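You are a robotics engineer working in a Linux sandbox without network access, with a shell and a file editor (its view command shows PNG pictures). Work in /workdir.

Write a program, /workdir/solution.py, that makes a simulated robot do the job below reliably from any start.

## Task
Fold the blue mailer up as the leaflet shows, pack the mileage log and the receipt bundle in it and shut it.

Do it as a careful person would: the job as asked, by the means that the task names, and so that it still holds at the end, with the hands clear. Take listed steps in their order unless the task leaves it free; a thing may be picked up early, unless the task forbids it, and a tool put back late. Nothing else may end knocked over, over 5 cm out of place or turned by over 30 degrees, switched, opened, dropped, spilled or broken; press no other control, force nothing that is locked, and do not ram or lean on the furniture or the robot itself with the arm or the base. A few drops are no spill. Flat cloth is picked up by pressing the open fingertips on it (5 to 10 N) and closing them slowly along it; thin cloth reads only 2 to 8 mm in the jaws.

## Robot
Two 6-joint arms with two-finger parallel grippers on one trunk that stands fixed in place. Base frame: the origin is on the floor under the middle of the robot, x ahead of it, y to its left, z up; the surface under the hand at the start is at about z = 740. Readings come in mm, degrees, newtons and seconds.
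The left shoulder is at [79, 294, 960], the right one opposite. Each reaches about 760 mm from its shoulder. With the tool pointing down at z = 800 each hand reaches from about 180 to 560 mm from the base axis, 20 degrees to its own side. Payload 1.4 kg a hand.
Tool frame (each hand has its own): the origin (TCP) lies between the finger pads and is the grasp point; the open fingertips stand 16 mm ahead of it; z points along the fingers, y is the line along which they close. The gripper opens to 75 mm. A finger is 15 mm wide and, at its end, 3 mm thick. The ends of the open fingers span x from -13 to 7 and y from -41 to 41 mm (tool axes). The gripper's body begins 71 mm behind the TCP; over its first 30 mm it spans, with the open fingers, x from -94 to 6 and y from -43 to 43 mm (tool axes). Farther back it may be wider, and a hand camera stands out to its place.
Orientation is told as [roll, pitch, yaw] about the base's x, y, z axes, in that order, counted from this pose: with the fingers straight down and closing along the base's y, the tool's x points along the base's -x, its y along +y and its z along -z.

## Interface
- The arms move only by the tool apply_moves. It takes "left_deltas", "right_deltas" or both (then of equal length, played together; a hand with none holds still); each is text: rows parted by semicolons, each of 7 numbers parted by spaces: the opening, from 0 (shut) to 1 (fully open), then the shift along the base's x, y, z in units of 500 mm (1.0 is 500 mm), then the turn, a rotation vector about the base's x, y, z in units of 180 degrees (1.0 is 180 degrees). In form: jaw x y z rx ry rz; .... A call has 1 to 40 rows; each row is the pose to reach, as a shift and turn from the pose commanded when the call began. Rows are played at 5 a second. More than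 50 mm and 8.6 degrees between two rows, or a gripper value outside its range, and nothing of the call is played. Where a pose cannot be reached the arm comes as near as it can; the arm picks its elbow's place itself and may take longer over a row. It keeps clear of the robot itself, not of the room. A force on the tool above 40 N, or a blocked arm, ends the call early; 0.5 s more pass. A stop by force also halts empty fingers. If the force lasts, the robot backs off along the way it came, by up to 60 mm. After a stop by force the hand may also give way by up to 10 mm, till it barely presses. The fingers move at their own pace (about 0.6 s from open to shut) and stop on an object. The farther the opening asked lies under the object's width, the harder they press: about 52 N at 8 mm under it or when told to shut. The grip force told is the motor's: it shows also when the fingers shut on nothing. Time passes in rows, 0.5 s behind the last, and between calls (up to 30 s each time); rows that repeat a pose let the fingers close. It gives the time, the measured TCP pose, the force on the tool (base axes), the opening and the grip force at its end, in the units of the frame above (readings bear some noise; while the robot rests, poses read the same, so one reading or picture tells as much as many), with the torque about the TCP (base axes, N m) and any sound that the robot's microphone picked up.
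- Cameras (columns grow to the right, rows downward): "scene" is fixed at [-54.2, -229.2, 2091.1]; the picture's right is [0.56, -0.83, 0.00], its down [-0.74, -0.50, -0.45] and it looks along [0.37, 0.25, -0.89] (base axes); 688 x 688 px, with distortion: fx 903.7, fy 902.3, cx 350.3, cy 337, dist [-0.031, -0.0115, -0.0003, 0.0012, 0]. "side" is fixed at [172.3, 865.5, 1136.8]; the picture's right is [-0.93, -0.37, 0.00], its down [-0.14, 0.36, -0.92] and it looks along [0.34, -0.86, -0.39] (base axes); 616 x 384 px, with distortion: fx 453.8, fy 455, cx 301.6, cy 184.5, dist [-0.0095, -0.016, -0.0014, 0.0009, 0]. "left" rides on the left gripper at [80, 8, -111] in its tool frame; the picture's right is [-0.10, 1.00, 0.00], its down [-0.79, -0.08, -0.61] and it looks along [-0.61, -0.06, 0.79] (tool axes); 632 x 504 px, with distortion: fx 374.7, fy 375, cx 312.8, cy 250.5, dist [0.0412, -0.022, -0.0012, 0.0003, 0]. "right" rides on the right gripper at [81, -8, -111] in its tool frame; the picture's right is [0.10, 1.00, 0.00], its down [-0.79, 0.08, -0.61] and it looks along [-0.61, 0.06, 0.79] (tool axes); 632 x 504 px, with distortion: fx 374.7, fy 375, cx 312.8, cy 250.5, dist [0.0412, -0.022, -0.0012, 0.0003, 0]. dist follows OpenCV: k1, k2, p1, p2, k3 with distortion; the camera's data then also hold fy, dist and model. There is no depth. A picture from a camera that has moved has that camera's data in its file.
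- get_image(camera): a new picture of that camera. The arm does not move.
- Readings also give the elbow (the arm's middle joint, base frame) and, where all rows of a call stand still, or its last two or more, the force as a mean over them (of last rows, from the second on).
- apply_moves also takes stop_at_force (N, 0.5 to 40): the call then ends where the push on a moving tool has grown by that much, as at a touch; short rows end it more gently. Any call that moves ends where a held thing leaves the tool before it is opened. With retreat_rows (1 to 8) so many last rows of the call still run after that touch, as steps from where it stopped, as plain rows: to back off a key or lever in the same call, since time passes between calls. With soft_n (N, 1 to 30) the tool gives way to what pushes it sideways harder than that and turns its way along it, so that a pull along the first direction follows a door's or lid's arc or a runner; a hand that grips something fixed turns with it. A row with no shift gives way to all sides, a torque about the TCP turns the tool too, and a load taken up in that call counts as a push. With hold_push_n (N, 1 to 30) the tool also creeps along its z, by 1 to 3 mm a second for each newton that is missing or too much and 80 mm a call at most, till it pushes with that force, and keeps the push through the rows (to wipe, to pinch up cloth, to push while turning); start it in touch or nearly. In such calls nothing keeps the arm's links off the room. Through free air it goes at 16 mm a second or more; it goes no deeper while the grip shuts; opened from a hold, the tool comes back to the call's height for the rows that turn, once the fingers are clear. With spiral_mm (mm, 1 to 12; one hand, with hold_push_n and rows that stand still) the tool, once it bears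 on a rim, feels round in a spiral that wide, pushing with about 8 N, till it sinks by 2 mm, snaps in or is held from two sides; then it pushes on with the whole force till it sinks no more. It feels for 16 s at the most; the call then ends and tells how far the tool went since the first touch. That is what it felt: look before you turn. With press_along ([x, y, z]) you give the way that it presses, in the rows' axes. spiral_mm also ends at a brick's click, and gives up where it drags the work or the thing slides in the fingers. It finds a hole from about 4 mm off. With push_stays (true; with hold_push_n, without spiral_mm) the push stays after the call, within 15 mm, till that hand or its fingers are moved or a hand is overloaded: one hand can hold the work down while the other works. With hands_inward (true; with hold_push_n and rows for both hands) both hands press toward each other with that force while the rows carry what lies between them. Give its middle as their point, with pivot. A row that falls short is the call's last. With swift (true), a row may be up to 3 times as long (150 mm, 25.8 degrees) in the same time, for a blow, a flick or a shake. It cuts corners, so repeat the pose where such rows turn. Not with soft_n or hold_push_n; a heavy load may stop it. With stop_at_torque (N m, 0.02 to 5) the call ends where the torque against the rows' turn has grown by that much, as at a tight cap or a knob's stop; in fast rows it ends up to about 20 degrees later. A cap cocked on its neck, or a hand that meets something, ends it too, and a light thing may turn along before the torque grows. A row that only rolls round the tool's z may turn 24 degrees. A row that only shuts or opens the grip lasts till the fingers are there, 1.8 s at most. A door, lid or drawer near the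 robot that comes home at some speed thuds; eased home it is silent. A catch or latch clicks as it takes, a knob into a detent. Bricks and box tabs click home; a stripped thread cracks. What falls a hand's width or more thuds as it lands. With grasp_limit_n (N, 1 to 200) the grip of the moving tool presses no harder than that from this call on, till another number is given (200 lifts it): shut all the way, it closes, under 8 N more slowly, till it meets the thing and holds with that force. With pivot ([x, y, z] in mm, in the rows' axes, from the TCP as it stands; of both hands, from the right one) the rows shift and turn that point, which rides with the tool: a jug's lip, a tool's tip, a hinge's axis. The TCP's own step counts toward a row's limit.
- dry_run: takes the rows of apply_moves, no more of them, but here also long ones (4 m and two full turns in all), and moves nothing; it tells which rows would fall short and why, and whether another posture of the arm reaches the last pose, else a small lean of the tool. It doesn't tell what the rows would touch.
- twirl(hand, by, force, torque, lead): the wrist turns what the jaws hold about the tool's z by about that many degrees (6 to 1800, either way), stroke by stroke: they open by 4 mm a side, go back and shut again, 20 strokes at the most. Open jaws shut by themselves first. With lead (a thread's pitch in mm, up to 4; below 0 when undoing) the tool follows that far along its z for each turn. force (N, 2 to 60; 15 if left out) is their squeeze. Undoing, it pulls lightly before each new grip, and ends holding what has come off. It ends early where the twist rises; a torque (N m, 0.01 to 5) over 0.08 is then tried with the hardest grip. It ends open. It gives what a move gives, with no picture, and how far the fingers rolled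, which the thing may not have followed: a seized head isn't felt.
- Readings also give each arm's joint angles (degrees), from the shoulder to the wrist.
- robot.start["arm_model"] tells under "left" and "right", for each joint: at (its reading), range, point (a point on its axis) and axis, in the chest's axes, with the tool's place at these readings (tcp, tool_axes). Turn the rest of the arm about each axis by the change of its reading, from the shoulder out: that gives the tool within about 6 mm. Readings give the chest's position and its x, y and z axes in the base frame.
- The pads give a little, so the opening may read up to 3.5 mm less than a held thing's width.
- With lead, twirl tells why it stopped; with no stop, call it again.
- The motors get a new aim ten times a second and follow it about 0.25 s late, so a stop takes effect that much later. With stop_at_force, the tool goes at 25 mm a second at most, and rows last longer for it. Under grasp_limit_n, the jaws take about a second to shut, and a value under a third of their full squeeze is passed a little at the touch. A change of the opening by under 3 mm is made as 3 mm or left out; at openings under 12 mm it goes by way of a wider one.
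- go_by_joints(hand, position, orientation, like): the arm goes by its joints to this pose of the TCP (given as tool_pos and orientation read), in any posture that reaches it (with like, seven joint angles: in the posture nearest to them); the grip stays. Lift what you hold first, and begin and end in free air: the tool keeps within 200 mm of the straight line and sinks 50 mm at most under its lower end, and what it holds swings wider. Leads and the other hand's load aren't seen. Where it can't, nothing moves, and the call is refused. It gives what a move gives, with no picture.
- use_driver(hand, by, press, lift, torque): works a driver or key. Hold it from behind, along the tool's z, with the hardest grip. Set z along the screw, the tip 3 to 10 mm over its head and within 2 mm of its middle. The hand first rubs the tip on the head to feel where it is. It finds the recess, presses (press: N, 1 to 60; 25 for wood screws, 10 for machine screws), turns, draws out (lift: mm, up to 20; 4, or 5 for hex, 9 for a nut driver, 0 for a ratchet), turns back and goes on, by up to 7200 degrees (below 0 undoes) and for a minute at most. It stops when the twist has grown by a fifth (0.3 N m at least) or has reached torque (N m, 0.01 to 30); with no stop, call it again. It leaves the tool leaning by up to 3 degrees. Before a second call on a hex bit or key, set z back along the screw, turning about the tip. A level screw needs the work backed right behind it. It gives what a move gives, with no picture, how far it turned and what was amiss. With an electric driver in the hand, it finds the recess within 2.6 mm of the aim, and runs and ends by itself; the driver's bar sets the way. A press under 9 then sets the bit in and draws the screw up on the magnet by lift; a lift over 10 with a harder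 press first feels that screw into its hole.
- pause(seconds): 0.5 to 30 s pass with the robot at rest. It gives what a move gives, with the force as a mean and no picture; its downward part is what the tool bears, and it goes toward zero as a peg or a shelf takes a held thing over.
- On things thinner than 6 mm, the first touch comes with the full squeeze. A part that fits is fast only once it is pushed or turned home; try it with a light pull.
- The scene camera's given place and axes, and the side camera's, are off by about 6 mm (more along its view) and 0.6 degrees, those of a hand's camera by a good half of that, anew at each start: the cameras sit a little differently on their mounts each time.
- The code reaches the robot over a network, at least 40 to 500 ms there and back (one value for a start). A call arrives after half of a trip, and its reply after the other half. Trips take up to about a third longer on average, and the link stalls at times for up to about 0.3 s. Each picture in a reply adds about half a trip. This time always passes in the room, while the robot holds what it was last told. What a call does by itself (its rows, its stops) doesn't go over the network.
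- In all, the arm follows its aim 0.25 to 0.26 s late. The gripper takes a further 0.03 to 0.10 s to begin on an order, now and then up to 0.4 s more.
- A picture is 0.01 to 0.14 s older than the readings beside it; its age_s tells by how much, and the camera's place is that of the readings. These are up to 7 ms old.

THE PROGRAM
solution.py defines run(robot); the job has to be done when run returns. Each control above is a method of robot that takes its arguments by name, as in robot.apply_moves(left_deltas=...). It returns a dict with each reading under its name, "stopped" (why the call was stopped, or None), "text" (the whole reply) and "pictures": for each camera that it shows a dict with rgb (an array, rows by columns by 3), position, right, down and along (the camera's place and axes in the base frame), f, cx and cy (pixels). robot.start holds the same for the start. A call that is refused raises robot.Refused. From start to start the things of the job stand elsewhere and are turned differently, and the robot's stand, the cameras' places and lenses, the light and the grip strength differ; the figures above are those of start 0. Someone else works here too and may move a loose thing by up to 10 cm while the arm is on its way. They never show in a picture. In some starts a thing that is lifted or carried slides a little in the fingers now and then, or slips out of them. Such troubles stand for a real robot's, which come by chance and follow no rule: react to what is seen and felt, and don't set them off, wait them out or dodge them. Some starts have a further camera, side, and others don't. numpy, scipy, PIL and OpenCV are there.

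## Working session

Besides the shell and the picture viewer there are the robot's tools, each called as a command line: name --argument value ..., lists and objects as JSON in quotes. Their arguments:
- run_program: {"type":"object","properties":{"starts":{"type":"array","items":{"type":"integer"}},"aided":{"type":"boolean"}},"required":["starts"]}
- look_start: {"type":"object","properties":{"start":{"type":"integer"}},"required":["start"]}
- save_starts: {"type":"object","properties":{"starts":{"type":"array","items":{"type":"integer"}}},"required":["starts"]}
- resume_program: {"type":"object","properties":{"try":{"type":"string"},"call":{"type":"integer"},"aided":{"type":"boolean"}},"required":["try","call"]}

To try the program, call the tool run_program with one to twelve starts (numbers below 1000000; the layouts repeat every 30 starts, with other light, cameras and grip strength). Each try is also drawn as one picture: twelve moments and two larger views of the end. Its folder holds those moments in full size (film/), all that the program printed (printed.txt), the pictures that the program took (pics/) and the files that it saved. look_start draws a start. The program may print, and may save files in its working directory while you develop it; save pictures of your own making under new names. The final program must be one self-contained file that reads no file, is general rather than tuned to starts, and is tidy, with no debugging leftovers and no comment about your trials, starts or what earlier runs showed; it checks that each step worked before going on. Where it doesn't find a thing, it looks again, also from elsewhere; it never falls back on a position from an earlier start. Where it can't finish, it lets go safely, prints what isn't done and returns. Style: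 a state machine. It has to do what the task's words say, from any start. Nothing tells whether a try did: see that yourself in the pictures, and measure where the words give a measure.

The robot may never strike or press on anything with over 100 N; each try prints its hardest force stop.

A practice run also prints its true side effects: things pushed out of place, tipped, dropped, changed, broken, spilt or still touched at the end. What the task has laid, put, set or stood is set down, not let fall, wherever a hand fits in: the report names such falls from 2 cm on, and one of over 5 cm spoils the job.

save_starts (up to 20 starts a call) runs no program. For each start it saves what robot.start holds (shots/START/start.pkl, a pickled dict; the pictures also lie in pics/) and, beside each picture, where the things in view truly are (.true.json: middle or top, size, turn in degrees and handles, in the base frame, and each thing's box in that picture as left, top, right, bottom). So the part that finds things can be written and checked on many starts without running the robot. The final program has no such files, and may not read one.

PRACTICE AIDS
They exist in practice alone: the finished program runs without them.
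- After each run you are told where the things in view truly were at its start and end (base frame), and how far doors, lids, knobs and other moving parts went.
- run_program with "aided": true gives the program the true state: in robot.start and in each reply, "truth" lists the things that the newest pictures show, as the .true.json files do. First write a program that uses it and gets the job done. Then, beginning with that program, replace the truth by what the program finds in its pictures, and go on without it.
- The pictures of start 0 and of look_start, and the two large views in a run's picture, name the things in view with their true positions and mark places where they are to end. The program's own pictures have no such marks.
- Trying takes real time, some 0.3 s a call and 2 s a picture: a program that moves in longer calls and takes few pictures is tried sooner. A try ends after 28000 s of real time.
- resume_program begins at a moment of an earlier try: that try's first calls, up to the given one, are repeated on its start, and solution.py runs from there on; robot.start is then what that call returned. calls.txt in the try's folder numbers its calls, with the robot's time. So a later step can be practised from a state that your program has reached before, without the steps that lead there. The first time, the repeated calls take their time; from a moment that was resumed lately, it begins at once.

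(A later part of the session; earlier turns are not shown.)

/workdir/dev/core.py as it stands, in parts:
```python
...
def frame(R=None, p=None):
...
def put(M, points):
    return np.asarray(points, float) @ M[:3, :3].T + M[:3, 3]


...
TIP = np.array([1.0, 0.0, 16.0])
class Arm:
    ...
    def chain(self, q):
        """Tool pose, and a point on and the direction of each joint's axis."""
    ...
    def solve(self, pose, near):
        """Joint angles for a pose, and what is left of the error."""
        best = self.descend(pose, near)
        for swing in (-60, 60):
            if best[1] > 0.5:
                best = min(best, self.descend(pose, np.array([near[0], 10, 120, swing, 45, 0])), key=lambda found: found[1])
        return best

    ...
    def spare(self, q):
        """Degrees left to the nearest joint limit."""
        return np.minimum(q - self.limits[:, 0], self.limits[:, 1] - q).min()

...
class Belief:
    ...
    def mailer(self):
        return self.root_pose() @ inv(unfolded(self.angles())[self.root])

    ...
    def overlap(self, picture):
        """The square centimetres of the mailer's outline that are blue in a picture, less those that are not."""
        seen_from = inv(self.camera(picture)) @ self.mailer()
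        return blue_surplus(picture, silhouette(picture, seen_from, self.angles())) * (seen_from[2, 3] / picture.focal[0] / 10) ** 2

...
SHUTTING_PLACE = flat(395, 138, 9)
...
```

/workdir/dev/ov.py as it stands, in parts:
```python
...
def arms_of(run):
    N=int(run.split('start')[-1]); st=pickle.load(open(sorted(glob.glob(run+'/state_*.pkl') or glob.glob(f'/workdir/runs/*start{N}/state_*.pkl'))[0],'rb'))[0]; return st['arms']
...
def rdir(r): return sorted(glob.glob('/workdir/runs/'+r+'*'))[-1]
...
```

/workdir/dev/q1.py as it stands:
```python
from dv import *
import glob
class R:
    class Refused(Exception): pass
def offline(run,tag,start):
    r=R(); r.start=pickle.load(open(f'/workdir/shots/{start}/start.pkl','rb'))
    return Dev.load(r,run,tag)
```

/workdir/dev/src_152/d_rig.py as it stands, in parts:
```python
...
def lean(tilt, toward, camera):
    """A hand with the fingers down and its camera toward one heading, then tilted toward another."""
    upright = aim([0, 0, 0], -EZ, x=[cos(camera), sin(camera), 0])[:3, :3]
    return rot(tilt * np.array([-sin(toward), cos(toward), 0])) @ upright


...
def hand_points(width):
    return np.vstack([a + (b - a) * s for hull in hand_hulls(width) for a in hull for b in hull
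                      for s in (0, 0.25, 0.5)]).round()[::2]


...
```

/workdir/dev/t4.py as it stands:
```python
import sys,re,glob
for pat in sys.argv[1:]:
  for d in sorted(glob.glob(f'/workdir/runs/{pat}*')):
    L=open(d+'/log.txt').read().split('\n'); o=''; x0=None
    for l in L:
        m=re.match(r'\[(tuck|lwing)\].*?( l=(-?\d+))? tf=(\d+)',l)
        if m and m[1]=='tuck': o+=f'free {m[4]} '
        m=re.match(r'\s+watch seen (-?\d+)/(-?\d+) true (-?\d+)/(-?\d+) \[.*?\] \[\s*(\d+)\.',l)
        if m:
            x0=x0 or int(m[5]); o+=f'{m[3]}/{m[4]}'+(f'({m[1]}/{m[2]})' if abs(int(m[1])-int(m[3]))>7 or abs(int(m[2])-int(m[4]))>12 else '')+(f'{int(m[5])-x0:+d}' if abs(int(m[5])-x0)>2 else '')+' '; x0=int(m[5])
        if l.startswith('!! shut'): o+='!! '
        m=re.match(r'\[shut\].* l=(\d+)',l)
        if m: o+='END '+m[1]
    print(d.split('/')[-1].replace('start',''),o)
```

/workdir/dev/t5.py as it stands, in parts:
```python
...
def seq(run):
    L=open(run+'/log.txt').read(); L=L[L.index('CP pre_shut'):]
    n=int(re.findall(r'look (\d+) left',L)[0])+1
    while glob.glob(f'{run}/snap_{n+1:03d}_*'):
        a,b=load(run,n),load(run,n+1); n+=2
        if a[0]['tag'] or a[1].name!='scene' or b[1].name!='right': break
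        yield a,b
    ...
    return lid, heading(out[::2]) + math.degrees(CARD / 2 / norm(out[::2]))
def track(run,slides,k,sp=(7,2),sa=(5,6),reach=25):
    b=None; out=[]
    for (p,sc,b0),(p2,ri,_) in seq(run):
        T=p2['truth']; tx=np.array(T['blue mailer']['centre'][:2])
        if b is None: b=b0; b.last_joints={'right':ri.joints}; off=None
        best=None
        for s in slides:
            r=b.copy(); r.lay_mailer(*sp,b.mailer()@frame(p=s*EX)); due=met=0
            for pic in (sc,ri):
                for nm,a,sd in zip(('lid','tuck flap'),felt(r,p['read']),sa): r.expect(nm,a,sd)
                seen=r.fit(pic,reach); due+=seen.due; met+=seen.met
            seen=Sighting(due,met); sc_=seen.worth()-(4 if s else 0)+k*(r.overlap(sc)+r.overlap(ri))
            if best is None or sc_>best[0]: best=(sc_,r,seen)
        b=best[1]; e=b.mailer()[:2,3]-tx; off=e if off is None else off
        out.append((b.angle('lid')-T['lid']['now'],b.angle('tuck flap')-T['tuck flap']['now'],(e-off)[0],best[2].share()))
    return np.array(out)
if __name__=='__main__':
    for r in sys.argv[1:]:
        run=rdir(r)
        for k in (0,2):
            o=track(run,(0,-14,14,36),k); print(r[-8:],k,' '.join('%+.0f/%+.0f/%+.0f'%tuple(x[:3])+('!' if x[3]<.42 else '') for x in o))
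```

```bash
cd /workdir; cat > bo <<'E'
#!/bin/bash
for r in /workdir/runs/$1_*; do echo == $(basename $r) $(grep '^\[shut\]' $r/log.txt | tail -1 | grep -o 't=[0-9]* \| l=[0-9]*' | tr -d '\n'); grep -v '^  look\|^CP\|^\[\|^  flat\|^  seat\|^  item\|^  held\|^  watch\|^The mailer is' $r/log.txt | grep -v "heard: click'\]" | cut -c1-170 | head -${2:-10}; done
E
chmod +x bo; ./bo 152; python3 dev/t4.py 152
```

```text
== 152_start55 t=733 l=92t=93
   >> 430.4 ['heard: click', 'stopped in row 3 (right hand): LEFT']
== 152_start56 t=741 l=92t=93
   >> 418.2 ['stopped in row 3 (right hand): LEFT']
   >> 427.2 ['stopped in row 3 (right hand): LEFT']
   >> 434.6 ["right hand out of reach, approached as far as the arm can: row 1 (row 1: the arm can't take that pose from this posture; short by 0.0 mm and 3.0 degre"]
== 152_start57 t=813 l=92t=91
   >> 471.0 ['stopped in row 3 (right hand): LEFT']
   >> 763.4 ['stopped in row 4 (left hand): LEFT']
   >> 768.0 ['stopped in row 4 (left hand): LEFT']
== 152_start58 t=791 l=92t=93
   >> 460.3 ['heard: click', 'stopped in row 3 (right hand): LEFT']
== 152_start59 t=888 l=92t=93
   >> 125.7 ['stopped in row 2 (left hand): LEFT']
   >> 129.0 ['stopped in row 4 (left hand): LEFT']
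!! rears work work>work call 163 snap 39
Trouble in trying to turn in the right ears: the check fails
   >> 523.7 ['stopped in row 3 (right hand): LEFT']
== 152_start60 t=790 l=92t=91
   >> 111.0 ['stopped in row 3 (left hand): LEFT']
   >> 113.3 ['stopped in row 2 (left hand): LEFT']
   >> 305.7 ['stopped in row 3 (left hand): LEFT']
   >> 306.6 ['stopped in row 1 (left hand): LEFT']
   >> 307.9 ['stopped in row 2 (left hand): LEFT']
== 152_start61 t=860 l=92t=92 t=95
!! rwing work work>work call 265 snap 71
Trouble in trying to fold the right wing: the check fails
!! tuck work work>work>fold_tuck>push_round call 305 snap 79
Trouble in trying to fold the tuck flap: the tuck flap does not fold
!! shut work work>work call 410 snap 115
Trouble in trying to shut the lid: the check fails
== 152_start62
   >> 116.5 ['stopped in row 2 (left hand): LEFT']
!! rears work work>work call 160 snap 39
Trouble in trying to turn in the right ears: the check fails
!! shut work work>work>shut_lid>enter_tuck>_watch_lid>watch_lid>fit_lid call 358 snap 98
Trouble in trying to shut the lid: the cameras do not show the lid where it should be
!! shut work work>work>shut_lid>enter_tuck>_watch_lid>watch_lid>fit_lid call 411 snap 122
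Trouble in trying to shut the lid: the cameras do not show the lid where it should be
!! shut work work>work>shut_lid>enter_tuck>_watch_lid>watch_lid>fit_lid call 467 snap 148
Trouble in trying to shut the lid: the cameras do not show the lid where it should be
!! shut take_hold take_hold>stand_to_shut>stand_at>pinch_front>pinch call 486 snap 155
== 152_start63 t=764 l=92t=92
   >> 108.3 ['stopped in row 2 (left hand): LEFT']
   >> 440.1 ['stopped in row 3 (right hand): LEFT']
== 152_start64
   >> 66.8 ['stopped in row 1 (left hand): the force on the tool passed its limit at 40 N (the readings are from after the stop); the commanded pose is now the mea']
!! bw take_hold take_hold>hold_base>take_by_slot>move>move call 30 snap 11
Trouble in trying to fold up the back wall: a move was cut short: stopped in row 1 (left hand): the force on the tool passed its limit at 40 N (the readings are from afte
   >> 105.2 ['heard: thud']
!! bw search search>search>find_mailer call 53 snap 21
Trouble in trying to fold up the back wall: the mailer is nowhere to be seen
!! bw search search>search>find_mailer call 70 snap 31
Trouble in trying to fold up the back wall: the mailer is nowhere to be seen
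!! bw search search>search>find_mailer call 87 snap 41
Trouble in trying to fold up the back wall: the mailer is nowhere to be seen
== 152_start65
!! shut work work>work>shut_lid>enter_tuck>_watch_lid>watch_lid>fit_lid call 323 snap 82
Trouble in trying to shut the lid: the cameras do not show the lid where it should be
!! shut work work>work>shut_lid>enter_tuck>_watch_lid>watch_lid>fit_lid call 352 snap 96
Trouble in trying to shut the lid: the cameras do not show the lid where it should be
!! shut work work>work>shut_lid>enter_tuck>_watch_lid>watch_lid>fit_lid call 396 snap 120
Trouble in trying to shut the lid: the cameras do not show the lid where it should be
!! shut work work>work>shut_lid>enter_tuck>_watch_lid>watch_lid>fit_lid call 452 snap 146
Trouble in trying to shut the lid: the cameras do not show the lid where it should be
!! shut work work>work>shut_lid>enter_tuck>_watch_lid>watch_lid>fit_lid call 511 snap 174
Trouble in trying to shut the lid: the cameras do not show the lid where it should be
== 152_start66
!! shut work work>work>shut_lid>enter_tuck>_watch_lid>watch_lid>fit_lid call 332 snap 87
Trouble in trying to shut the lid: the cameras do not show the lid where it should be
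!! shut work work>work>shut_lid>enter_tuck>_watch_lid>watch_lid>fit_lid call 373 snap 109
Trouble in trying to shut the lid: the cameras do not show the lid where it should be
!! shut take_hold take_hold>stand_to_shut>stand_at>pinch_front>pinch call 392 snap 116
Trouble in trying to shut the lid: the right fingers have shut on nothing
!! shut work work>work>shut_lid>enter_tuck>_watch_lid>watch_lid>fit_lid call 454 snap 146
Trouble in trying to shut the lid: the cameras do not show the lid where it should be
!! shut take_hold take_hold>stand_to_shut>stand_at>pinch_front>pinch call 473 snap 153
Trouble in trying to shut the lid: the right fingers have shut on nothing
152_55 free 55 15/97 23/98 26/114 36/122 46/122 56/122 62/120+5 69/117+10 END 92
152_56 free 59 14/100 16/104 16/120-4 22/126 32/126 42/125 53/124 63/123 68/122 END 92
152_57 free 67 12/104 12/124 20/127 30/130 33/129 43/129 58/124 72/118+3 END 92
152_58 free 64 12/104 15/106 19/109 15/129-4 24/131 33/131 41/130-3 55/126-6 66/123-5 70/122-3 END 92
152_59 free 60 13/103 15/108 12/125 19/131 20/131-6 24/130-10 30/128-12 38/127-14 51/124-14 62/121-12 68/118-9 END 92
152_60 free 61 12/102 11/129-3 17/132 26/132 36/131 50/130 61/128 69/127 END 92
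152_61 free 63 9/107 14/111 18/113 15/131-5 23/132 33/132 43/130 55/128-3 67/126 !! END 92
152_62 free 58 14/99(22/81) 11/133(19/116) 10/141(19/129) 12/141 2/140(20/133)-37 !! 6/112(16/92)+32 6/137(16/124) 8/141(19/128) 13/143(23/128) 16/143 4/140(21/139)-46 !! 8/110(15/93)+44 8/135(17/123) 9/139(21/126) 12/141(24/128) 16/141-6 5/138(45/118)-49 !! !! !! 
152_63 free 60 12/102 20/103 20/121 28/127 38/127 48/127 56/127 66/126 END 92
152_64 
152_65 free 64 !! 14/101(19/85) 10/132(14/117) !! 7/109(15/98)-5 6/134(15/123) 9/137(21/125) 12/140 8/141-26 2/139(18/139)-38 !! 6/111+64 9/117 5/134-7 11/138 9/138-13 9/138-20 9/138-27 !! 4/114+67 9/116 12/120 5/134-5 11/137 10/141-13 8/140-20 -1/138(20/137)-45 !! 
152_66 free 68 11/105(21/88) 10/135(19/117) !! 5/113(16/95)-7 6/135(16/122) 8/139(19/126) 11/141(21/130)-4 12/141(27/136)-15 !! !! 5/113+26 10/117 12/121-5 5/133-4 11/134-4 11/137(26/108)-12 14/143(27/127) 20/143 7/140(18/143)-44 !! !! 
```

```bash
cd /workdir/dev; sed -i "s/        a,b=load(run,n),load(run,n+1); n+=2/        try: a,b=load(run,n),load(run,n+1); n+=2\n        except TypeError: break/; s/        for k in (0,2):/        for sl,k in (((0,),0),((0,-14,14,36),0),((0,-14,14,36),2)):/; s/o=track(run,(0,-14,14,36),k); print(r\[-8:\],k,/o=track(run,sl,k); print(r[-8:],len(sl),k,/" t5.py; python3 t5.py 152_start62 152_start66; grep -A5 'CP pre_shut' ../runs/152_start6[256]/log.txt | cut -c22-250; python3 ov.py 152_start62:88 89 152_start65:80 81 152_start66:82 83
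```

```text
_start62 1 0 +8/-18/+0 +9/-17/+0 +9/-13/+1 +19/-14/+1 +50/-66/+36! +70/-114/+82!
_start62 4 0 +8/-18/+0 +9/-17/+0 +9/-13/+1 -1/-1/-14 +18/-7/-1 +49/-52/+34!
_start62 4 2 +8/-18/+0 +9/-17/+0 +9/-13/+1 -1/-1/-14 +18/-7/-1 +41/-22/+20!
_start66 1 0 +10/-17/+0! +10/-21/-1! +13/-14/-0!
_start66 4 0 +10/-17/+0! +9/-18/-0 +12/-14/+0!
_start66 4 2 +10/-17/+0! +9/-18/-0 +12/-14/+0!
og.txt:CP pre_shut call 335 t 783.0
og.txt-  look 84 right 46/53 at [390.3 143.1 741.5] 9 tilt 0 fw=87 bw=89 tf=58 lfe=90 lbe=90 llw=92 low=90 lwt=90 liw=87 rfe=90 rbe=90 rlw=89 row=89 rwt=93 riw=87 | TRUE box [393, 130, 741] 8 tilt 0 fw=90 bw=90 tf=58 llw=94 low=9
og.txt-  look 85 left 75/85 at [393.  138.6 741.5] 8 tilt 0 fw=90 bw=90 tf=58 lfe=90 lbe=90 llw=94 low=90 lwt=90 liw=87 rfe=90 rbe=90 rlw=89 row=89 rwt=93 riw=87 | TRUE box [393, 130, 741] 8 tilt 0 bw=90 tf=58 lbe=89 llw=94 low=9
og.txt-  watch seen 22/81 true 14/99 [408.3 140. ] [393. 130.] w 44.7 F [1.7, 0.4, 3.4]
og.txt-  watch seen 19/116 true 11/133 [408.5 140.3] [393. 130.] w 32.8 F [0.9, 0.1, 3.1]
og.txt-  watch seen 19/129 true 10/141 [409.  140.7] [393. 130.] w 33.0 F [2.5, -0.4, 1.1]

og.txt:CP pre_shut_385 call 385 t 875.2
og.txt-  look 106 right 36/46 at [389.  138.5 741.5] 9 tilt 0 fw=89 bw=91 tf=91 lfe=90 lbe=90 llw=96 low=92 lwt=89 liw=87 rfe=90 rbe=90 rlw=84 row=87 rwt=93 riw=87 | TRUE box [388, 130, 741] 8 tilt 0 fw=90 bw=90 tf=83 lfe=89 llw=
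og.txt-  look 107 left 77/79 at [389.  138.3 741.5] 8 tilt 0 fw=90 bw=91 tf=85 lfe=90 lbe=90 llw=93 low=92 lwt=89 liw=87 rfe=90 rbe=90 rlw=85 row=87 rwt=93 riw=87 | TRUE box [388, 130, 741] 8 tilt 0 bw=90 tf=83 lbe=89 llw=93 low=
og.txt-  watch seen 16/92 true 6/112 [403.  141.2] [388. 130.] w 44.3 F [1.4, 0.1, 0.9]
og.txt-  watch seen 16/124 true 6/137 [402.1 141.3] [387. 130.] w 31.5 F [3.9, -0.7, 2.7]
og.txt-  watch seen 19/128 true 8/141 [402.4 141.5] [387. 130.] w 31.5 F [1.2, 0.0, 1.9]

og.txt:CP pre_shut_438 call 438 t 971.0
og.txt-  look 132 right 26/42 at [388.6 154.9 741.5] 4 tilt 0 fw=89 bw=90 l=8 tf=69 lfe=90 lbe=90 llw=95 low=92 lwt=89 liw=87 rfe=90 rbe=90 rlw=84 row=87 rwt=93 riw=87 | TRUE box [384, 145, 741] 8 tilt 0 fw=90 bw=90 l=2 tf=80 lfe
og.txt-  look 133 left 71/73 at [386.9 153.5 741.5] 9 tilt 0 fw=88 bw=89 l=5 tf=80 lfe=90 lbe=90 llw=94 low=92 lwt=89 liw=87 rfe=90 rbe=90 rlw=84 row=87 rwt=93 riw=87 | TRUE box [384, 145, 741] 8 tilt 0 bw=90 l=2 tf=80 lbe=89 llw
og.txt-  watch seen 15/93 true 8/110 [398.6 156.2] [384. 145.] w 43.9 F [-1.4, -1.4, 0.4]
og.txt-  watch seen 17/123 true 8/135 [398.7 156.7] [384. 145.] w 33.0 F [0.9, -0.3, 2.8]
og.txt-  watch seen 21/126 true 9/139 [399.  156.6] [384. 145.] w 33.0 F [1.6, 0.2, 1.5]

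og.txt:CP pre_shut call 315 t 696.8
og.txt-  look 78 right 39/48 at [388.6 143.  741.5] 7 tilt 0 fw=91 bw=88 tf=63 lfe=90 lbe=90 llw=91 low=90 lwt=90 liw=87 rfe=90 rbe=90 rlw=90 row=89 rwt=93 riw=87 | TRUE box [388, 130, 741] 8 tilt 0 fw=90 bw=90 tf=64 llw=91 rfe=8
og.txt-  look 79 left 70/73 at [389.  139.2 741.5] 7 tilt 0 fw=91 bw=90 tf=66 lfe=90 lbe=90 llw=91 low=90 lwt=90 liw=87 rfe=90 rbe=90 rlw=89 row=89 rwt=93 riw=87 | TRUE box [388, 130, 741] 8 tilt 0 tf=64 lbe=89 llw=91 lwt=93 rfe=
og.txt-!! shut work work>work>shut_lid>enter_tuck>_watch_lid>watch_lid>fit_lid call 323 snap 82
og.txt-[TROUBLE] t=716 box [388, 130, 741] 8 tilt 0 fw=90 bw=91 l=12 tf=104 llw=91 low=90 lwt=93 liw=86 rlw=93 row=90 rwt=94 riw=85
og.txt-CP trouble327 call 327 t 716.1

og.txt:CP pre_shut_338 call 338 t 739.0
og.txt-  look 88 right 29/50 at [397.7 141.2 741.5] 5 tilt 0 fw=91 bw=96 tf=62 lfe=90 lbe=90 llw=95 low=92 lwt=90 liw=87 rfe=90 rbe=90 rlw=89 row=89 rwt=93 riw=87 | TRUE box [388, 130, 741] 8 tilt 0 fw=90 bw=91 l=1 tf=64 llw=91 l
og.txt-  look 89 left 71/74 at [390.7 138.5 741.5] 7 tilt 0 fw=91 bw=92 tf=68 lfe=90 lbe=90 llw=89 low=92 lwt=90 liw=87 rfe=90 rbe=90 rlw=89 row=89 rwt=93 riw=87 | TRUE box [388, 130, 741] 8 tilt 0 fw=90 bw=91 l=1 tf=64 lbe=89 ll
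og.txt-  watch seen 19/85 true 14/101 [405.  146.8] [388. 130.] w 45.5 F [2.0, 0.3, 3.4]
og.txt-  watch seen 14/117 true 10/132 [404.5 147.1] [388. 130.] w 33.3 F [0.5, -1.1, 3.2]
og.txt-!! shut work work>work>shut_lid>enter_tuck>_watch_lid>watch_lid>fit_lid call 352 snap 96

og.txt:CP pre_shut_367 call 367 t 785.1
og.txt-  look 104 right 32/49 at [394.  145.6 741.5] 7 tilt 0 fw=91 bw=91 l=7 tf=72 lfe=90 lbe=90 llw=91 low=92 lwt=90 liw=87 rfe=90 rbe=90 rlw=89 row=89 rwt=93 riw=87 | TRUE box [383, 132, 741] 10 tilt 0 fw=90 bw=91 l=2 tf=82 ll
og.txt-  look 105 left 70/80 at [391.3 142.7 741.5] 8 tilt 0 fw=88 bw=91 l=4 tf=82 lfe=90 lbe=90 llw=93 low=92 lwt=90 liw=87 rfe=90 rbe=90 rlw=89 row=89 rwt=93 riw=87 | TRUE box [383, 132, 741] 10 tilt 0 bw=91 l=2 tf=82 lbe=89 ll
og.txt-  watch seen 15/98 true 7/109 [400.5 141.8] [383. 132.] w 45.0 F [-0.4, 0.2, 2.6]
og.txt-  watch seen 15/123 true 6/134 [400.  144.8] [382. 131.] w 33.3 F [3.8, 1.0, 2.0]
og.txt-  watch seen 21/125 true 9/137 [400.4 145.7] [382. 131.] w 33.3 F [4.0, -0.7, 3.5]

og.txt:CP pre_shut_423 call 423 t 878.3
og.txt-  look 128 right 35/41 at [394.7 137.9 741.5] 7 tilt 0 fw=87 bw=91 l=4 tf=91 lfe=91 lbe=90 llw=98 low=94 lwt=90 liw=87 rfe=90 rbe=90 rlw=82 row=87 rwt=93 riw=87 | TRUE box [382, 129, 741] 8 tilt 0 fw=90 bw=90 tf=79 llw=90 
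og.txt-  look 129 left 67/70 at [394.5 137.6 741.5] 7 tilt 0 fw=86 bw=90 l=4 tf=77 lfe=91 lbe=90 llw=93 low=94 lwt=90 liw=87 rfe=90 rbe=90 rlw=84 row=87 rwt=93 riw=87 | TRUE box [382, 129, 741] 8 tilt 0 bw=90 tf=79 lbe=89 llw=90 
og.txt-  watch seen 7/109 true 6/111 [391.3 136.7] [382. 129.] w 44.2 F [-0.5, -0.1, 1.6]
og.txt-  watch seen 14/109 true 9/117 [394.  138.2] [382. 129.] w 44.2 F [2.1, -0.1, -0.1]
og.txt-  watch seen 11/131 true 5/134 [387.3 136.7] [375. 127.] w 31.7 F [-1.0, 0.1, 2.7]

og.txt:CP pre_shut_479 call 479 t 967.2
og.txt-  look 154 right 44/47 at [390.3 138.3 741.5] 8 tilt 0 fw=86 bw=91 l=2 tf=81 lfe=81 lbe=90 llw=98 low=95 lwt=90 liw=87 rfe=90 rbe=90 rlw=87 row=88 rwt=93 riw=87 | TRUE box [380, 131, 741] 8 tilt 0 fw=90 bw=91 tf=80 llw=90 
og.txt-  look 155 left 67/78 at [392.  138.9 741.5] 7 tilt 0 fw=87 bw=90 l=3 tf=80 lfe=81 lbe=90 llw=92 low=94 lwt=90 liw=87 rfe=90 rbe=90 rlw=87 row=88 rwt=93 riw=87 | TRUE box [380, 131, 741] 8 tilt 0 fw=90 bw=91 tf=80 llw=90 l
og.txt-  watch seen 6/110 true 4/114 [391.6 138.8] [380. 131.] w 43.4 F [0.7, -0.2, 1.7]
og.txt-  watch seen 13/111 true 9/116 [391.  138.8] [380. 131.] w 43.4 F [2.3, -0.8, 1.1]
og.txt-  watch seen 15/113 true 12/120 [389.2 138.6] [379. 130.] w 43.4 F [2.8, -0.2, 2.7]

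og.txt:CP pre_shut call 318 t 767.6
og.txt-  look 79 right 55/78 at [391.5 138.5 741.5] 9 tilt 0 fw=91 bw=91 tf=67 lfe=90 lbe=90 llw=95 low=90 lwt=92 liw=87 rfe=90 rbe=90 rlw=87 row=89 rwt=93 riw=87 | TRUE box [388, 137, 741] 9 tilt 0 fw=90 bw=91 tf=68 llw=96 rfe=8
og.txt-  look 80 left 78/79 at [391.7 138.3 741.5] 9 tilt 0 fw=91 bw=91 tf=69 lfe=90 lbe=90 llw=95 low=89 lwt=92 liw=87 rfe=90 rbe=90 rlw=87 row=89 rwt=93 riw=87 | TRUE box [388, 137, 741] 9 tilt 0 bw=91 tf=68 llw=96 lwt=74 liw=1
og.txt-  watch seen 21/88 true 11/105 [405.5 143.1] [388. 137.] w 44.2 F [0.1, 0.7, 1.8]
og.txt-  watch seen 19/117 true 10/135 [405.4 145.7] [388. 136.] w 31.7 F [0.9, -1.9, 2.6]
og.txt-!! shut work work>work>shut_lid>enter_tuck>_watch_lid>watch_lid>fit_lid call 332 snap 87

og.txt:CP pre_shut_347 call 347 t 820.2
og.txt-  look 95 right 39/80 at [397.8 148.4 741.5] 13 tilt 0 fw=91 bw=90 l=11 tf=72 lfe=90 lbe=90 llw=96 low=90 lwt=91 liw=87 rfe=90 rbe=90 rlw=87 row=89 rwt=93 riw=87 | TRUE box [381, 138, 741] 12 tilt 0 fw=90 bw=91 l=2 tf=84 l
og.txt-  look 96 left 86/98 at [386.7 139.2 741.5] 12 tilt 0 fw=90 bw=91 l=3 tf=82 lfe=90 lbe=90 llw=96 low=90 lwt=91 liw=87 rfe=90 rbe=90 rlw=87 row=89 rwt=93 riw=87 | TRUE box [381, 138, 741] 12 tilt 0 l=2 tf=84 lbe=89 llw=96 l
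og.txt-  watch seen 16/95 true 5/113 [399.2 144. ] [381. 138.] w 44.8 F [1.2, -0.1, 1.1]
og.txt-  watch seen 16/122 true 6/135 [397.8 147.9] [380. 138.] w 33.4 F [0.6, -0.1, 2.9]
og.txt-  watch seen 19/126 true 8/139 [398.4 148.8] [380. 138.] w 33.5 F [1.6, -0.9, 1.5]

og.txt:CP pre_shut_419 call 419 t 953.0
og.txt-  look 124 right 47/55 at [392.  137.7 741.5] 9 tilt 0 fw=89 bw=91 tf=84 lfe=90 lbe=90 llw=98 low=92 lwt=91 liw=87 rfe=90 rbe=90 rlw=85 row=88 rwt=93 riw=87 | TRUE box [387, 136, 741] 10 tilt 0 fw=90 bw=90 tf=84 lfe=89 llw
og.txt-  look 125 left 78/78 at [392.2 137.6 741.5] 9 tilt 0 fw=90 bw=90 tf=84 lfe=90 lbe=90 llw=95 low=92 lwt=91 liw=87 rfe=90 rbe=90 rlw=85 row=88 rwt=93 riw=87 | TRUE box [387, 136, 741] 10 tilt 0 bw=90 tf=84 lbe=89 llw=96 low
og.txt-  watch seen 5/109 true 5/113 [391.9 138.1] [387. 136.] w 43.4 F [1.3, 1.0, 1.3]
og.txt-  watch seen 10/112 true 10/117 [390.4 138.2] [386. 135.] w 43.6 F [-0.3, -0.1, 0.9]
og.txt-  watch seen 13/121 true 12/121 [385.3 137.9] [381. 135.] w 43.6 F [3.0, 0.4, 1.6]
```

View /workdir/pics/v.png

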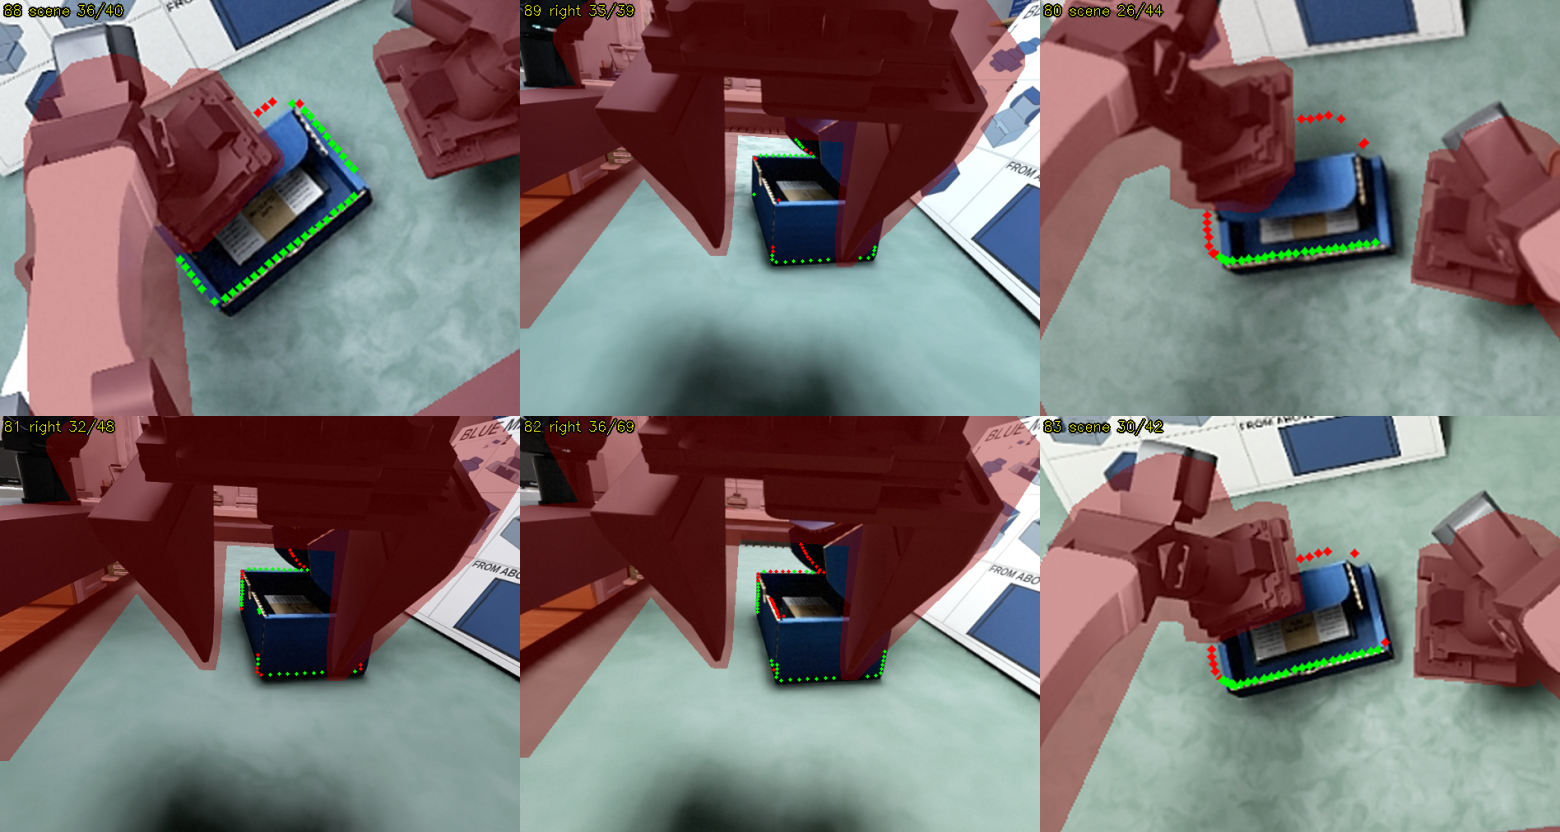

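```bash
cd /workdir/dev; python3 - <<'E'
s=open('t5.py').read()
s=s.replace("def track(run,slides,k,","def track(run,slides,k,order,").replace("for pic in (sc,ri):","pics=[{'s':sc,'r':ri}[c] for c in order]\n            for pic in pics:").replace("k*(r.overlap(sc)+r.overlap(ri))","k*sum(map(r.overlap,pics))")
s=s.replace("if b is None: b=b0; b.last_joints={'right':ri.joints}; off=None","if b is None: b=b0; b.last_joints={'right':ri.joints}; off=b.mailer()[:2,3]-tx")
s=s[:s.index("if __name__")]+'''def one(r):
    run=rdir(r); o=r[-6:]
    for order,k in (('r',0),('r',2),('rs',0)):
        t=track(run,(0,-14,14,36),k,order)[:9]
        o+=f' | {order}{k} '+'%2.0f/%2.0f/%2.0f sh%.2f'%(*abs(t[:,:3]).max(0),t[:,3].min())+' mean %+.0f/%+.0f/%+.0f'%tuple(t[:,:3].mean(0))
    return o
if __name__=='__main__':
    from multiprocessing import Pool
    for o in Pool(2).imap(one,sys.argv[1:]): print(o)
'''
s=s.replace("        if a[0]['tag'] or","        if a[0]['tag'] or b[1].width<5 or") if False else s
s=s.replace("or b[1].name!='right': break","or b[1].name!='right' or b[1].width<5: break")
open('t5.py','w').write(s)
E
export OMP_NUM_THREADS=1 OPENBLAS_NUM_THREADS=1; time python3 t5.py 152_start{55,56,57,58,59,60,61,62,63,65,66} 142_start{33,35,39,45,49,50,52}
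```

```text
tart55 | r0  2/ 9/ 2 sh0.77 mean -1/+1/+0 | r2  2/ 9/ 2 sh0.77 mean -1/+1/+0 | rs0  4/10/ 2 sh0.70 mean +1/-5/-1
tart56 | r0 15/40/ 5 sh0.67 mean +3/-9/+1 | r2 15/40/ 5 sh0.67 mean +3/-9/+1 | rs0  4/12/ 1 sh0.79 mean +3/-5/-0
tart57 | r0 10/36/ 5 sh0.58 mean +4/-9/+2 | r2 10/36/ 5 sh0.58 mean +4/-9/+2 | rs0  4/13/ 2 sh0.66 mean +2/-7/-1
tart58 | r0 14/45/ 9 sh0.62 mean +3/-13/+2 | r2  3/13/ 3 sh0.63 mean +0/-2/-0 | rs0  5/ 6/ 5 sh0.59 mean +3/-4/-2
tart59 | r0  8/15/ 5 sh0.56 mean +1/-4/-1 | r2  3/11/ 3 sh0.60 mean +1/-2/-2 | rs0  6/ 5/ 7 sh0.65 mean +1/-1/-4
tart60 | r0 16/48/ 9 sh0.47 mean +6/-16/+2 | r2 17/43/ 4 sh0.38 mean +0/-10/-0 | rs0 10/11/ 3 sh0.63 mean +3/-5/-1
tart61 | r0  6/37/ 7 sh0.62 mean +3/-9/+2 | r2 16/37/ 6 sh0.62 mean +1/-8/+1 | rs0  3/ 7/ 1 sh0.69 mean +2/-4/-0
tart62 | r0 56/92/66 sh0.14 mean +15/-23/+19 | r2 51/61/51 sh0.21 mean +13/-14/+15 | rs0 47/42/44 sh0.22 mean +16/-12/+12
tart63 | r0  4/41/ 5 sh0.70 mean +2/-7/+1 | r2  4/41/ 5 sh0.70 mean +2/-7/+1 | rs0  4/ 5/ 2 sh0.72 mean +1/-3/-0
tart65 | r0  1/ 1/ 0 sh0.77 mean +1/+1/+0 | r2  1/ 1/ 0 sh0.77 mean +1/+1/+0 | rs0  1/ 0/ 3 sh0.68 mean +1/-0/+3
tart66 | r0  1/ 3/ 1 sh0.59 mean +1/-2/+0 | r2  1/ 3/ 1 sh0.59 mean +1/-2/+0 | rs0  2/ 3/ 0 sh0.67 mean +2/-2/-0
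tart33 | r0 12/36/ 4 sh0.68 mean +3/-6/+1 | r2  3/ 6/ 1 sh0.67 mean +2/-3/+0 | rs0  4/10/ 4 sh0.72 mean +2/-2/-3
tart35 | r0  2/ 3/ 2 sh0.59 mean +0/+2/-1 | r2  2/ 3/ 2 sh0.59 mean +0/+2/-1 | rs0 10/ 5/ 4 sh0.60 mean -1/+1/-1
tart39 | r0  3/ 5/ 3 sh0.57 mean +2/+0/+1 | r2  3/ 5/ 3 sh0.57 mean +2/+0/+1 | rs0  4/11/ 2 sh0.61 mean +1/-7/+1
tart45 | r0  6/23/ 3 sh0.67 mean +2/-6/-0 | r2  6/23/ 3 sh0.67 mean +2/-6/-0 | rs0  8/ 9/ 4 sh0.59 mean +4/-4/-0
tart49 | r0  8/20/ 3 sh0.64 mean +1/-5/+1 | r2 18/20/ 3 sh0.68 mean -1/-4/+1 | rs0  4/ 9/ 2 sh0.69 mean -1/-6/-0
tart50 | r0  7/21/ 2 sh0.54 mean +3/-10/+1 | r2 11/59/ 4 sh0.58 mean +1/-11/+0 | rs0  5/15/ 3 sh0.67 mean +2/-5/-1
tart52 | r0  3/10/ 1 sh0.70 mean +2/-1/+0 | r2  3/10/ 1 sh0.70 mean +2/-1/+0 | rs0  9/15/ 3 sh0.64 mean +3/+7/-3
real	1m11.951s
user	2m10.237s
sys	0m0.805s
```

```bash
cd /workdir/dev; sed -n '/    def at(self/,/^$/p' ../src/*.py; sed -n '/    def reaches/,/    def go_any/p' ../src/d_rig.py; cat > t8.py <<'E'
from ov import *
arms=arms_of(rdir('142_start48')); A=arms['right']
cam=frame(np.array([[.1,1,0],[-.79,.08,-.61],[-.61,.06,.79]]).T,[81,-8,-111])
M=SHUTTING_PLACE
for tilt in(60,75,90,100):
  for toward in(-90,-105,-120):
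    o=''
    for p in([-10,-170,100],[-30,-170,140],[-50,-200,100]):
        P=M@frame(lean(tilt,toward,toward+180),p); q,e=A.solve(P,np.array([0,20,110,0,60,60])); 
        T,pts,_=A.chain(q); o+=f' | e{e:.0f} sp{A.spare(q):.0f} q{q.round().astype(int)} wz{pts[3:,2].min()-740:.0f}'
    print(tilt,toward,o)
E
python3 t8.py
```

```text
    def at(self, place, R, width=None, point=TIP):
        """A way given in the mailer's frame."""
        return Way(self.belief.mailer() @ frame(R, np.asarray(place, float) - R @ point), width)

    def reaches(self, hand, way, spare=3):
        q, error = self.belief.joints_for(hand, way.pose, self.told[hand].joints)
        return error < 0.5 and self.arms[hand].spare(q) > spare and hand_gap(self.arms[hand].forward(q), way.width or 0, TRUNK) > 25

    def arm_points(self, hand, q):
        """Points along the forearm and the wrist."""
        joints = self.arms[hand].chain(q + self.belief.x[Belief.OFFSETS[hand]])[1]
        return np.vstack([np.linspace(joints[2], joints[3], 7), joints[4:]])

    def arm_hulls(self, hand):
        joints = self.arms[hand].chain(self.joints(hand) + self.belief.x[Belief.OFFSETS[hand]])[1]
        ball = unit([v for v in itertools.product((-1, 0, 1), repeat=3) if any(v)])
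        return [np.vstack([a + 45 * ball, b + 45 * ball]) for a, b in zip(joints, joints[1:])]

    def route_gap(self, hand, route, width, things):
        """The least room that hand and arm have on the way, leaving out where it begins and ends."""
        other = OTHER[hand]
        beside = put(self.tool(other), hand_points(round(self.told[other].width)))
        other_arm, gaps = self.arm_points(other, self.told[other].joints), []
        for q in route:
            pose, arm = self.belief.tool(hand, q), self.arm_points(hand, q)
            gaps.append(min(hand_gap(pose, width, things), hand_gap(self.arms[hand].forward(q), width, TRUNK) - 16,
                            hand_gap(pose, width, beside) - 14, hand_gap(pose, width, other_arm) - 55,
                            put(pose, hand_points(round(width)))[:, 2].min() - TABLE,
                            cdist(arm, things).min() - 45, cdist(arm, beside).min() - 55, cdist(arm, other_arm).min() - 100))
        return np.min(np.array(gaps) - np.minimum(0, np.minimum(gaps[0], gaps[-1]) - 16))

    def card(self):
        return put(self.belief.mailer(), card_points(self.belief.angles()))

    def route(self, hand, way):
        """Ways through the air that take an empty hand there, round whatever is in between."""
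        here = self.goal[hand]._replace(loads=())
        way = way._replace(width=here.width if way.width is None else way.width, loads=())
        things = np.vstack([self.card(), self.room])
        outward = [0, SIDE[hand], 0.6]
        detours = [lambda w: w, lambda w: drawn_back(w, 70), lambda w: raised(w, 90),
                   lambda w: shifted(drawn_back(w, 40), np.multiply(outward, 100)), lambda w: raised(drawn_back(w, 70), 130)]
        pairs = sorted(itertools.product(range(len(detours)), repeat=2), key=sum)
        best = (-np.inf, None)
        for stops in ([[detours[a](here), detours[b](way)] for a, b in pairs]
                      + [[detours[a](here), self.parked(hand), detours[b](way)] for a, b in pairs]):
            route = [self.told[hand].joints]
            try:
                for stop in stops + [way]:
                    q = self.order_for(hand, stop, Order(None, 0, route[-1])).joints
                    route += list(np.linspace(route[-1], q, 1 + math.ceil(np.abs(q - route[-1]).max() / 5 - 0.01))[1:])
            except Trouble:
                continue
            gap = self.route_gap(hand, route, max(here.width, way.width), things)
            if gap > best[0]:
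                best = (gap, route)
            if gap > 14:
                break
        return [Way(self.belief.tool(hand, q), way.width) for q in best[1][1:]] + [way] if best[0] > 0 else []

    def go(self, hand, way):
        route = self.route(hand, way)
        if not route:
            raise Trouble(f'the {hand} hand finds no clear way to {way.pose[:3, 3].round()}')
        self.move(step=40, turn=8, **{hand: route})

    def go_any(self, hand, ways):
60 -90  | e0 sp15 q[ 15  46 106  17  31 103] wz127 | e0 sp15 q[ 16  36 112  21  31 103] wz167 | e0 sp23 q[ 11  41 116  19  30  95] wz127
60 -105  | e44 sp0 q[ 17  39 126 -19  37 118] wz126 | e47 sp0 q[ 18  28 131 -14  37 118] wz166 | e22 sp0 q[ 13  34 136 -18  35 118] wz127
60 -120  | e116 sp0 q[ 20  38 138 -45  50 118] wz122 | e118 sp0 q[ 21  26 144 -39  50 118] wz162 | e102 sp0 q[ 16  34 149 -49  46 118] wz123
75 -90  | e0 sp7 q[ 15  52 109  -1  16 111] wz91 | e0 sp6 q[ 15  42 116   1  16 112] wz131 | e0 sp13 q[ 10  49 115  11  15  95] wz91
75 -105  | e104 sp0 q[ 16  52 128 -54  26 118] wz86 | e106 sp0 q[ 16  41 135 -51  27 118] wz126 | e80 sp0 q[ 11  48 138 -54  23 118] wz88
75 -120  | e161 sp0 q[ 19  55 137 -80  42 118] wz80 | e162 sp0 q[ 20  44 145 -77  43 118] wz120 | e150 sp0 q[ 15  55 147 -87  38 118] wz81
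90 -90  | e212 sp0 q[ 15  75 105 -88   6 118] wz39 | e27 sp0 q[ 15  51 113  -6   2 111] wz99 | e140 sp0 q[ 11  66 122 -75   2 118] wz48
90 -105  | e189 sp0 q[ 16  75 116 -88  19 118] wz16 | e186 sp0 q[ 16  66 127 -88  19 118] wz54 | e160 sp0 q[ 11  76 129 -88  13 118] wz1
90 -120  | e195 sp0 q[ 17  77 126 -88  30 118] wz-9 | e196 sp0 q[ 18  68 137 -88  29 118] wz28 | e200 sp0 q[ 12  82 142 -88  20 118] wz-23
100 -90  | e210 sp0 q[ 16 109  18  88   2   4] wz-47 | e269 sp0 q[ 16 105  18  88   2  -8] wz-20 | e223 sp0 q[ 11  98 104 -88   2 118] wz-95
100 -105  | e254 sp0 q[ 16 100  97 -88  11 118] wz-106 | e277 sp0 q[ 16  98 120 -88   7 118] wz-96 | e266 sp0 q[  6 104 138 -88   2 118] wz-80
100 -120  | e269 sp0 q[ 17  97 118 -88  18 118] wz-97 | e331 sp0 q[ 16  98 145 -88  11 118] wz-53 | e270 sp0 q[ -6  99 164 -88   2 118] wz15
```

```bash
cd /workdir/dev; sed -n '/    def picture/,/    def measure/p' ../src/d_rig.py; cat > t8.py <<'E'
from ov import *
arms=arms_of(rdir('142_start48')); A=arms['right']
M=SHUTTING_PLACE
for tilt in(50,60,70):
  for toward in(-75,-90,-105):
    o=''
    for p in([10,-190,70],[-10,-170,90]):
        R=lean(tilt,toward,toward-90); P=M@frame(R,np.array(p)-R@TIP); q,e=A.solve(P,np.array([0,20,110,0,60,0])); 
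        T,pts,_=A.chain(q); H=put(P,hand_points(0)); o+=f' | e{e:.0f} sp{A.spare(q):.0f} q{q.round().astype(int)} wz{pts[3:,2].min()-740:.0f} zmin {H[:,2].min()-740:.0f} leaf {(490+0.65*(H[:,2]-740)-H[:,0]).min():.0f} cam{put(inv(M)@P,[81,-8,-111]).round().astype(int)}'
    print(tilt,toward,o)
E
python3 t8.py; grep -h 'CP pre_shut call' ../runs/152*/log.txt | cut -d' ' -f4 | tr '\n' ' '; grep -n "def get_image" -A12 fake.py; grep -n "None" fake.py | head
```

```text
    def picture(self, camera):
        picture = Picture(camera, self.listen(self.robot.get_image(camera=camera))['pictures'][camera])
        if camera in HANDS:
            picture.mount = inv(self.read_pose(camera)) @ picture.pose
            picture.joints, picture.width = self.joints(camera), self.width(camera)
        back = inv(self.belief.camera(picture))
        for hand in HANDS:
            hulls = hand_hulls(self.width(hand))[:3 if hand == camera else None]
            picture.hide([put(back @ self.tool(hand), hull) for hull in hulls], 15 if camera in HANDS else 7)
        picture.hide([put(back, TRUNK)], 21 if camera in HANDS else 3)
        if camera == 'scene':
            picture.hide([put(back, hull) for hand in HANDS for hull in self.arm_hulls(hand)], 3)
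        return picture
50 -75  | e0 sp19 q[ 17  66  53  69  41 -11] wz165 zmin 68 leaf -11 cam[ -41 -310  146] | e0 sp25 q[20 58 64 63 40 -7] wz185 zmin 88 leaf 25 cam[ -61 -290  166]
50 -90  | e0 sp38 q[15 52 81 40 40 10] wz165 zmin 68 leaf 3 cam[ -70 -292  146] | e0 sp39 q[18 45 88 36 41 14] wz185 zmin 88 leaf 39 cam[ -90 -272  166]
50 -105  | e0 sp42 q[ 15  42 102  13  44  31] wz165 zmin 68 leaf 25 cam[ -94 -268  146] | e0 sp44 q[ 18  36 107  11  46  35] wz185 zmin 88 leaf 61 cam[-114 -248  166]
60 -75  | e0 sp11 q[ 15  73  46  77  31 -18] wz144 zmin 68 leaf -22 cam[ -38 -321  127] | e0 sp20 q[ 17  63  60  68  31 -13] wz164 zmin 88 leaf 14 cam[ -58 -301  147]
60 -90  | e0 sp28 q[13 55 82 36 30  8] wz144 zmin 68 leaf -6 cam[ -70 -304  127] | e0 sp29 q[16 48 91 30 31 14] wz164 zmin 88 leaf 29 cam[ -90 -284  147]
60 -105  | e0 sp33 q[ 13  44 106   1  35  34] wz144 zmin 68 leaf 15 cam[ -97 -279  127] | e0 sp34 q[ 16  38 113  -3  36  39] wz164 zmin 88 leaf 51 cam[-117 -259  147]
70 -75  | e31 sp0 q[ 13  86  26  88  23 -29] wz116 zmin 55 leaf -34 cam[ -36 -329  106] | e0 sp10 q[ 16  71  52  78  22 -23] wz138 zmin 75 leaf 2 cam[ -56 -309  126]
70 -90  | e0 sp18 q[11 59 82 33 20  7] wz120 zmin 55 leaf -16 cam[ -70 -312  106] | e0 sp19 q[14 51 93 23 21 15] wz140 zmin 75 leaf 20 cam[ -90 -292  126]
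70 -105  | e0 sp24 q[ 11  48 110 -17  26  41] wz120 zmin 55 leaf 5 cam[ -99 -287  106] | e0 sp26 q[ 14  42 117 -23  28  47] wz140 zmin 75 leaf 41 cam[-119 -267  126]
321 325 324 325 344 337 368 335 323 315 318 27:            if h==s.holder and s.held is not None:
37:    if s.held is not None: s.belief.put_root(s.tool(s.holder)@s.held)
38:    s.reading['t']+=len(part)*.2+.8; return len(rows),None
45:D=dv.Dev; D.play=play; D.snap=D.say=rep; D.peek=D.save=D.trust=lambda *a,**k:None; D.picture=lambda *a,**k:None
54:Belief.fit=lambda *a,**k:Sighting(100,100); Belief.after=lambda s,*a:(s,Sighting(100,100)); Belief.see_fingertips=lambda *a:None; Belief.camera=lambda *a:None
```

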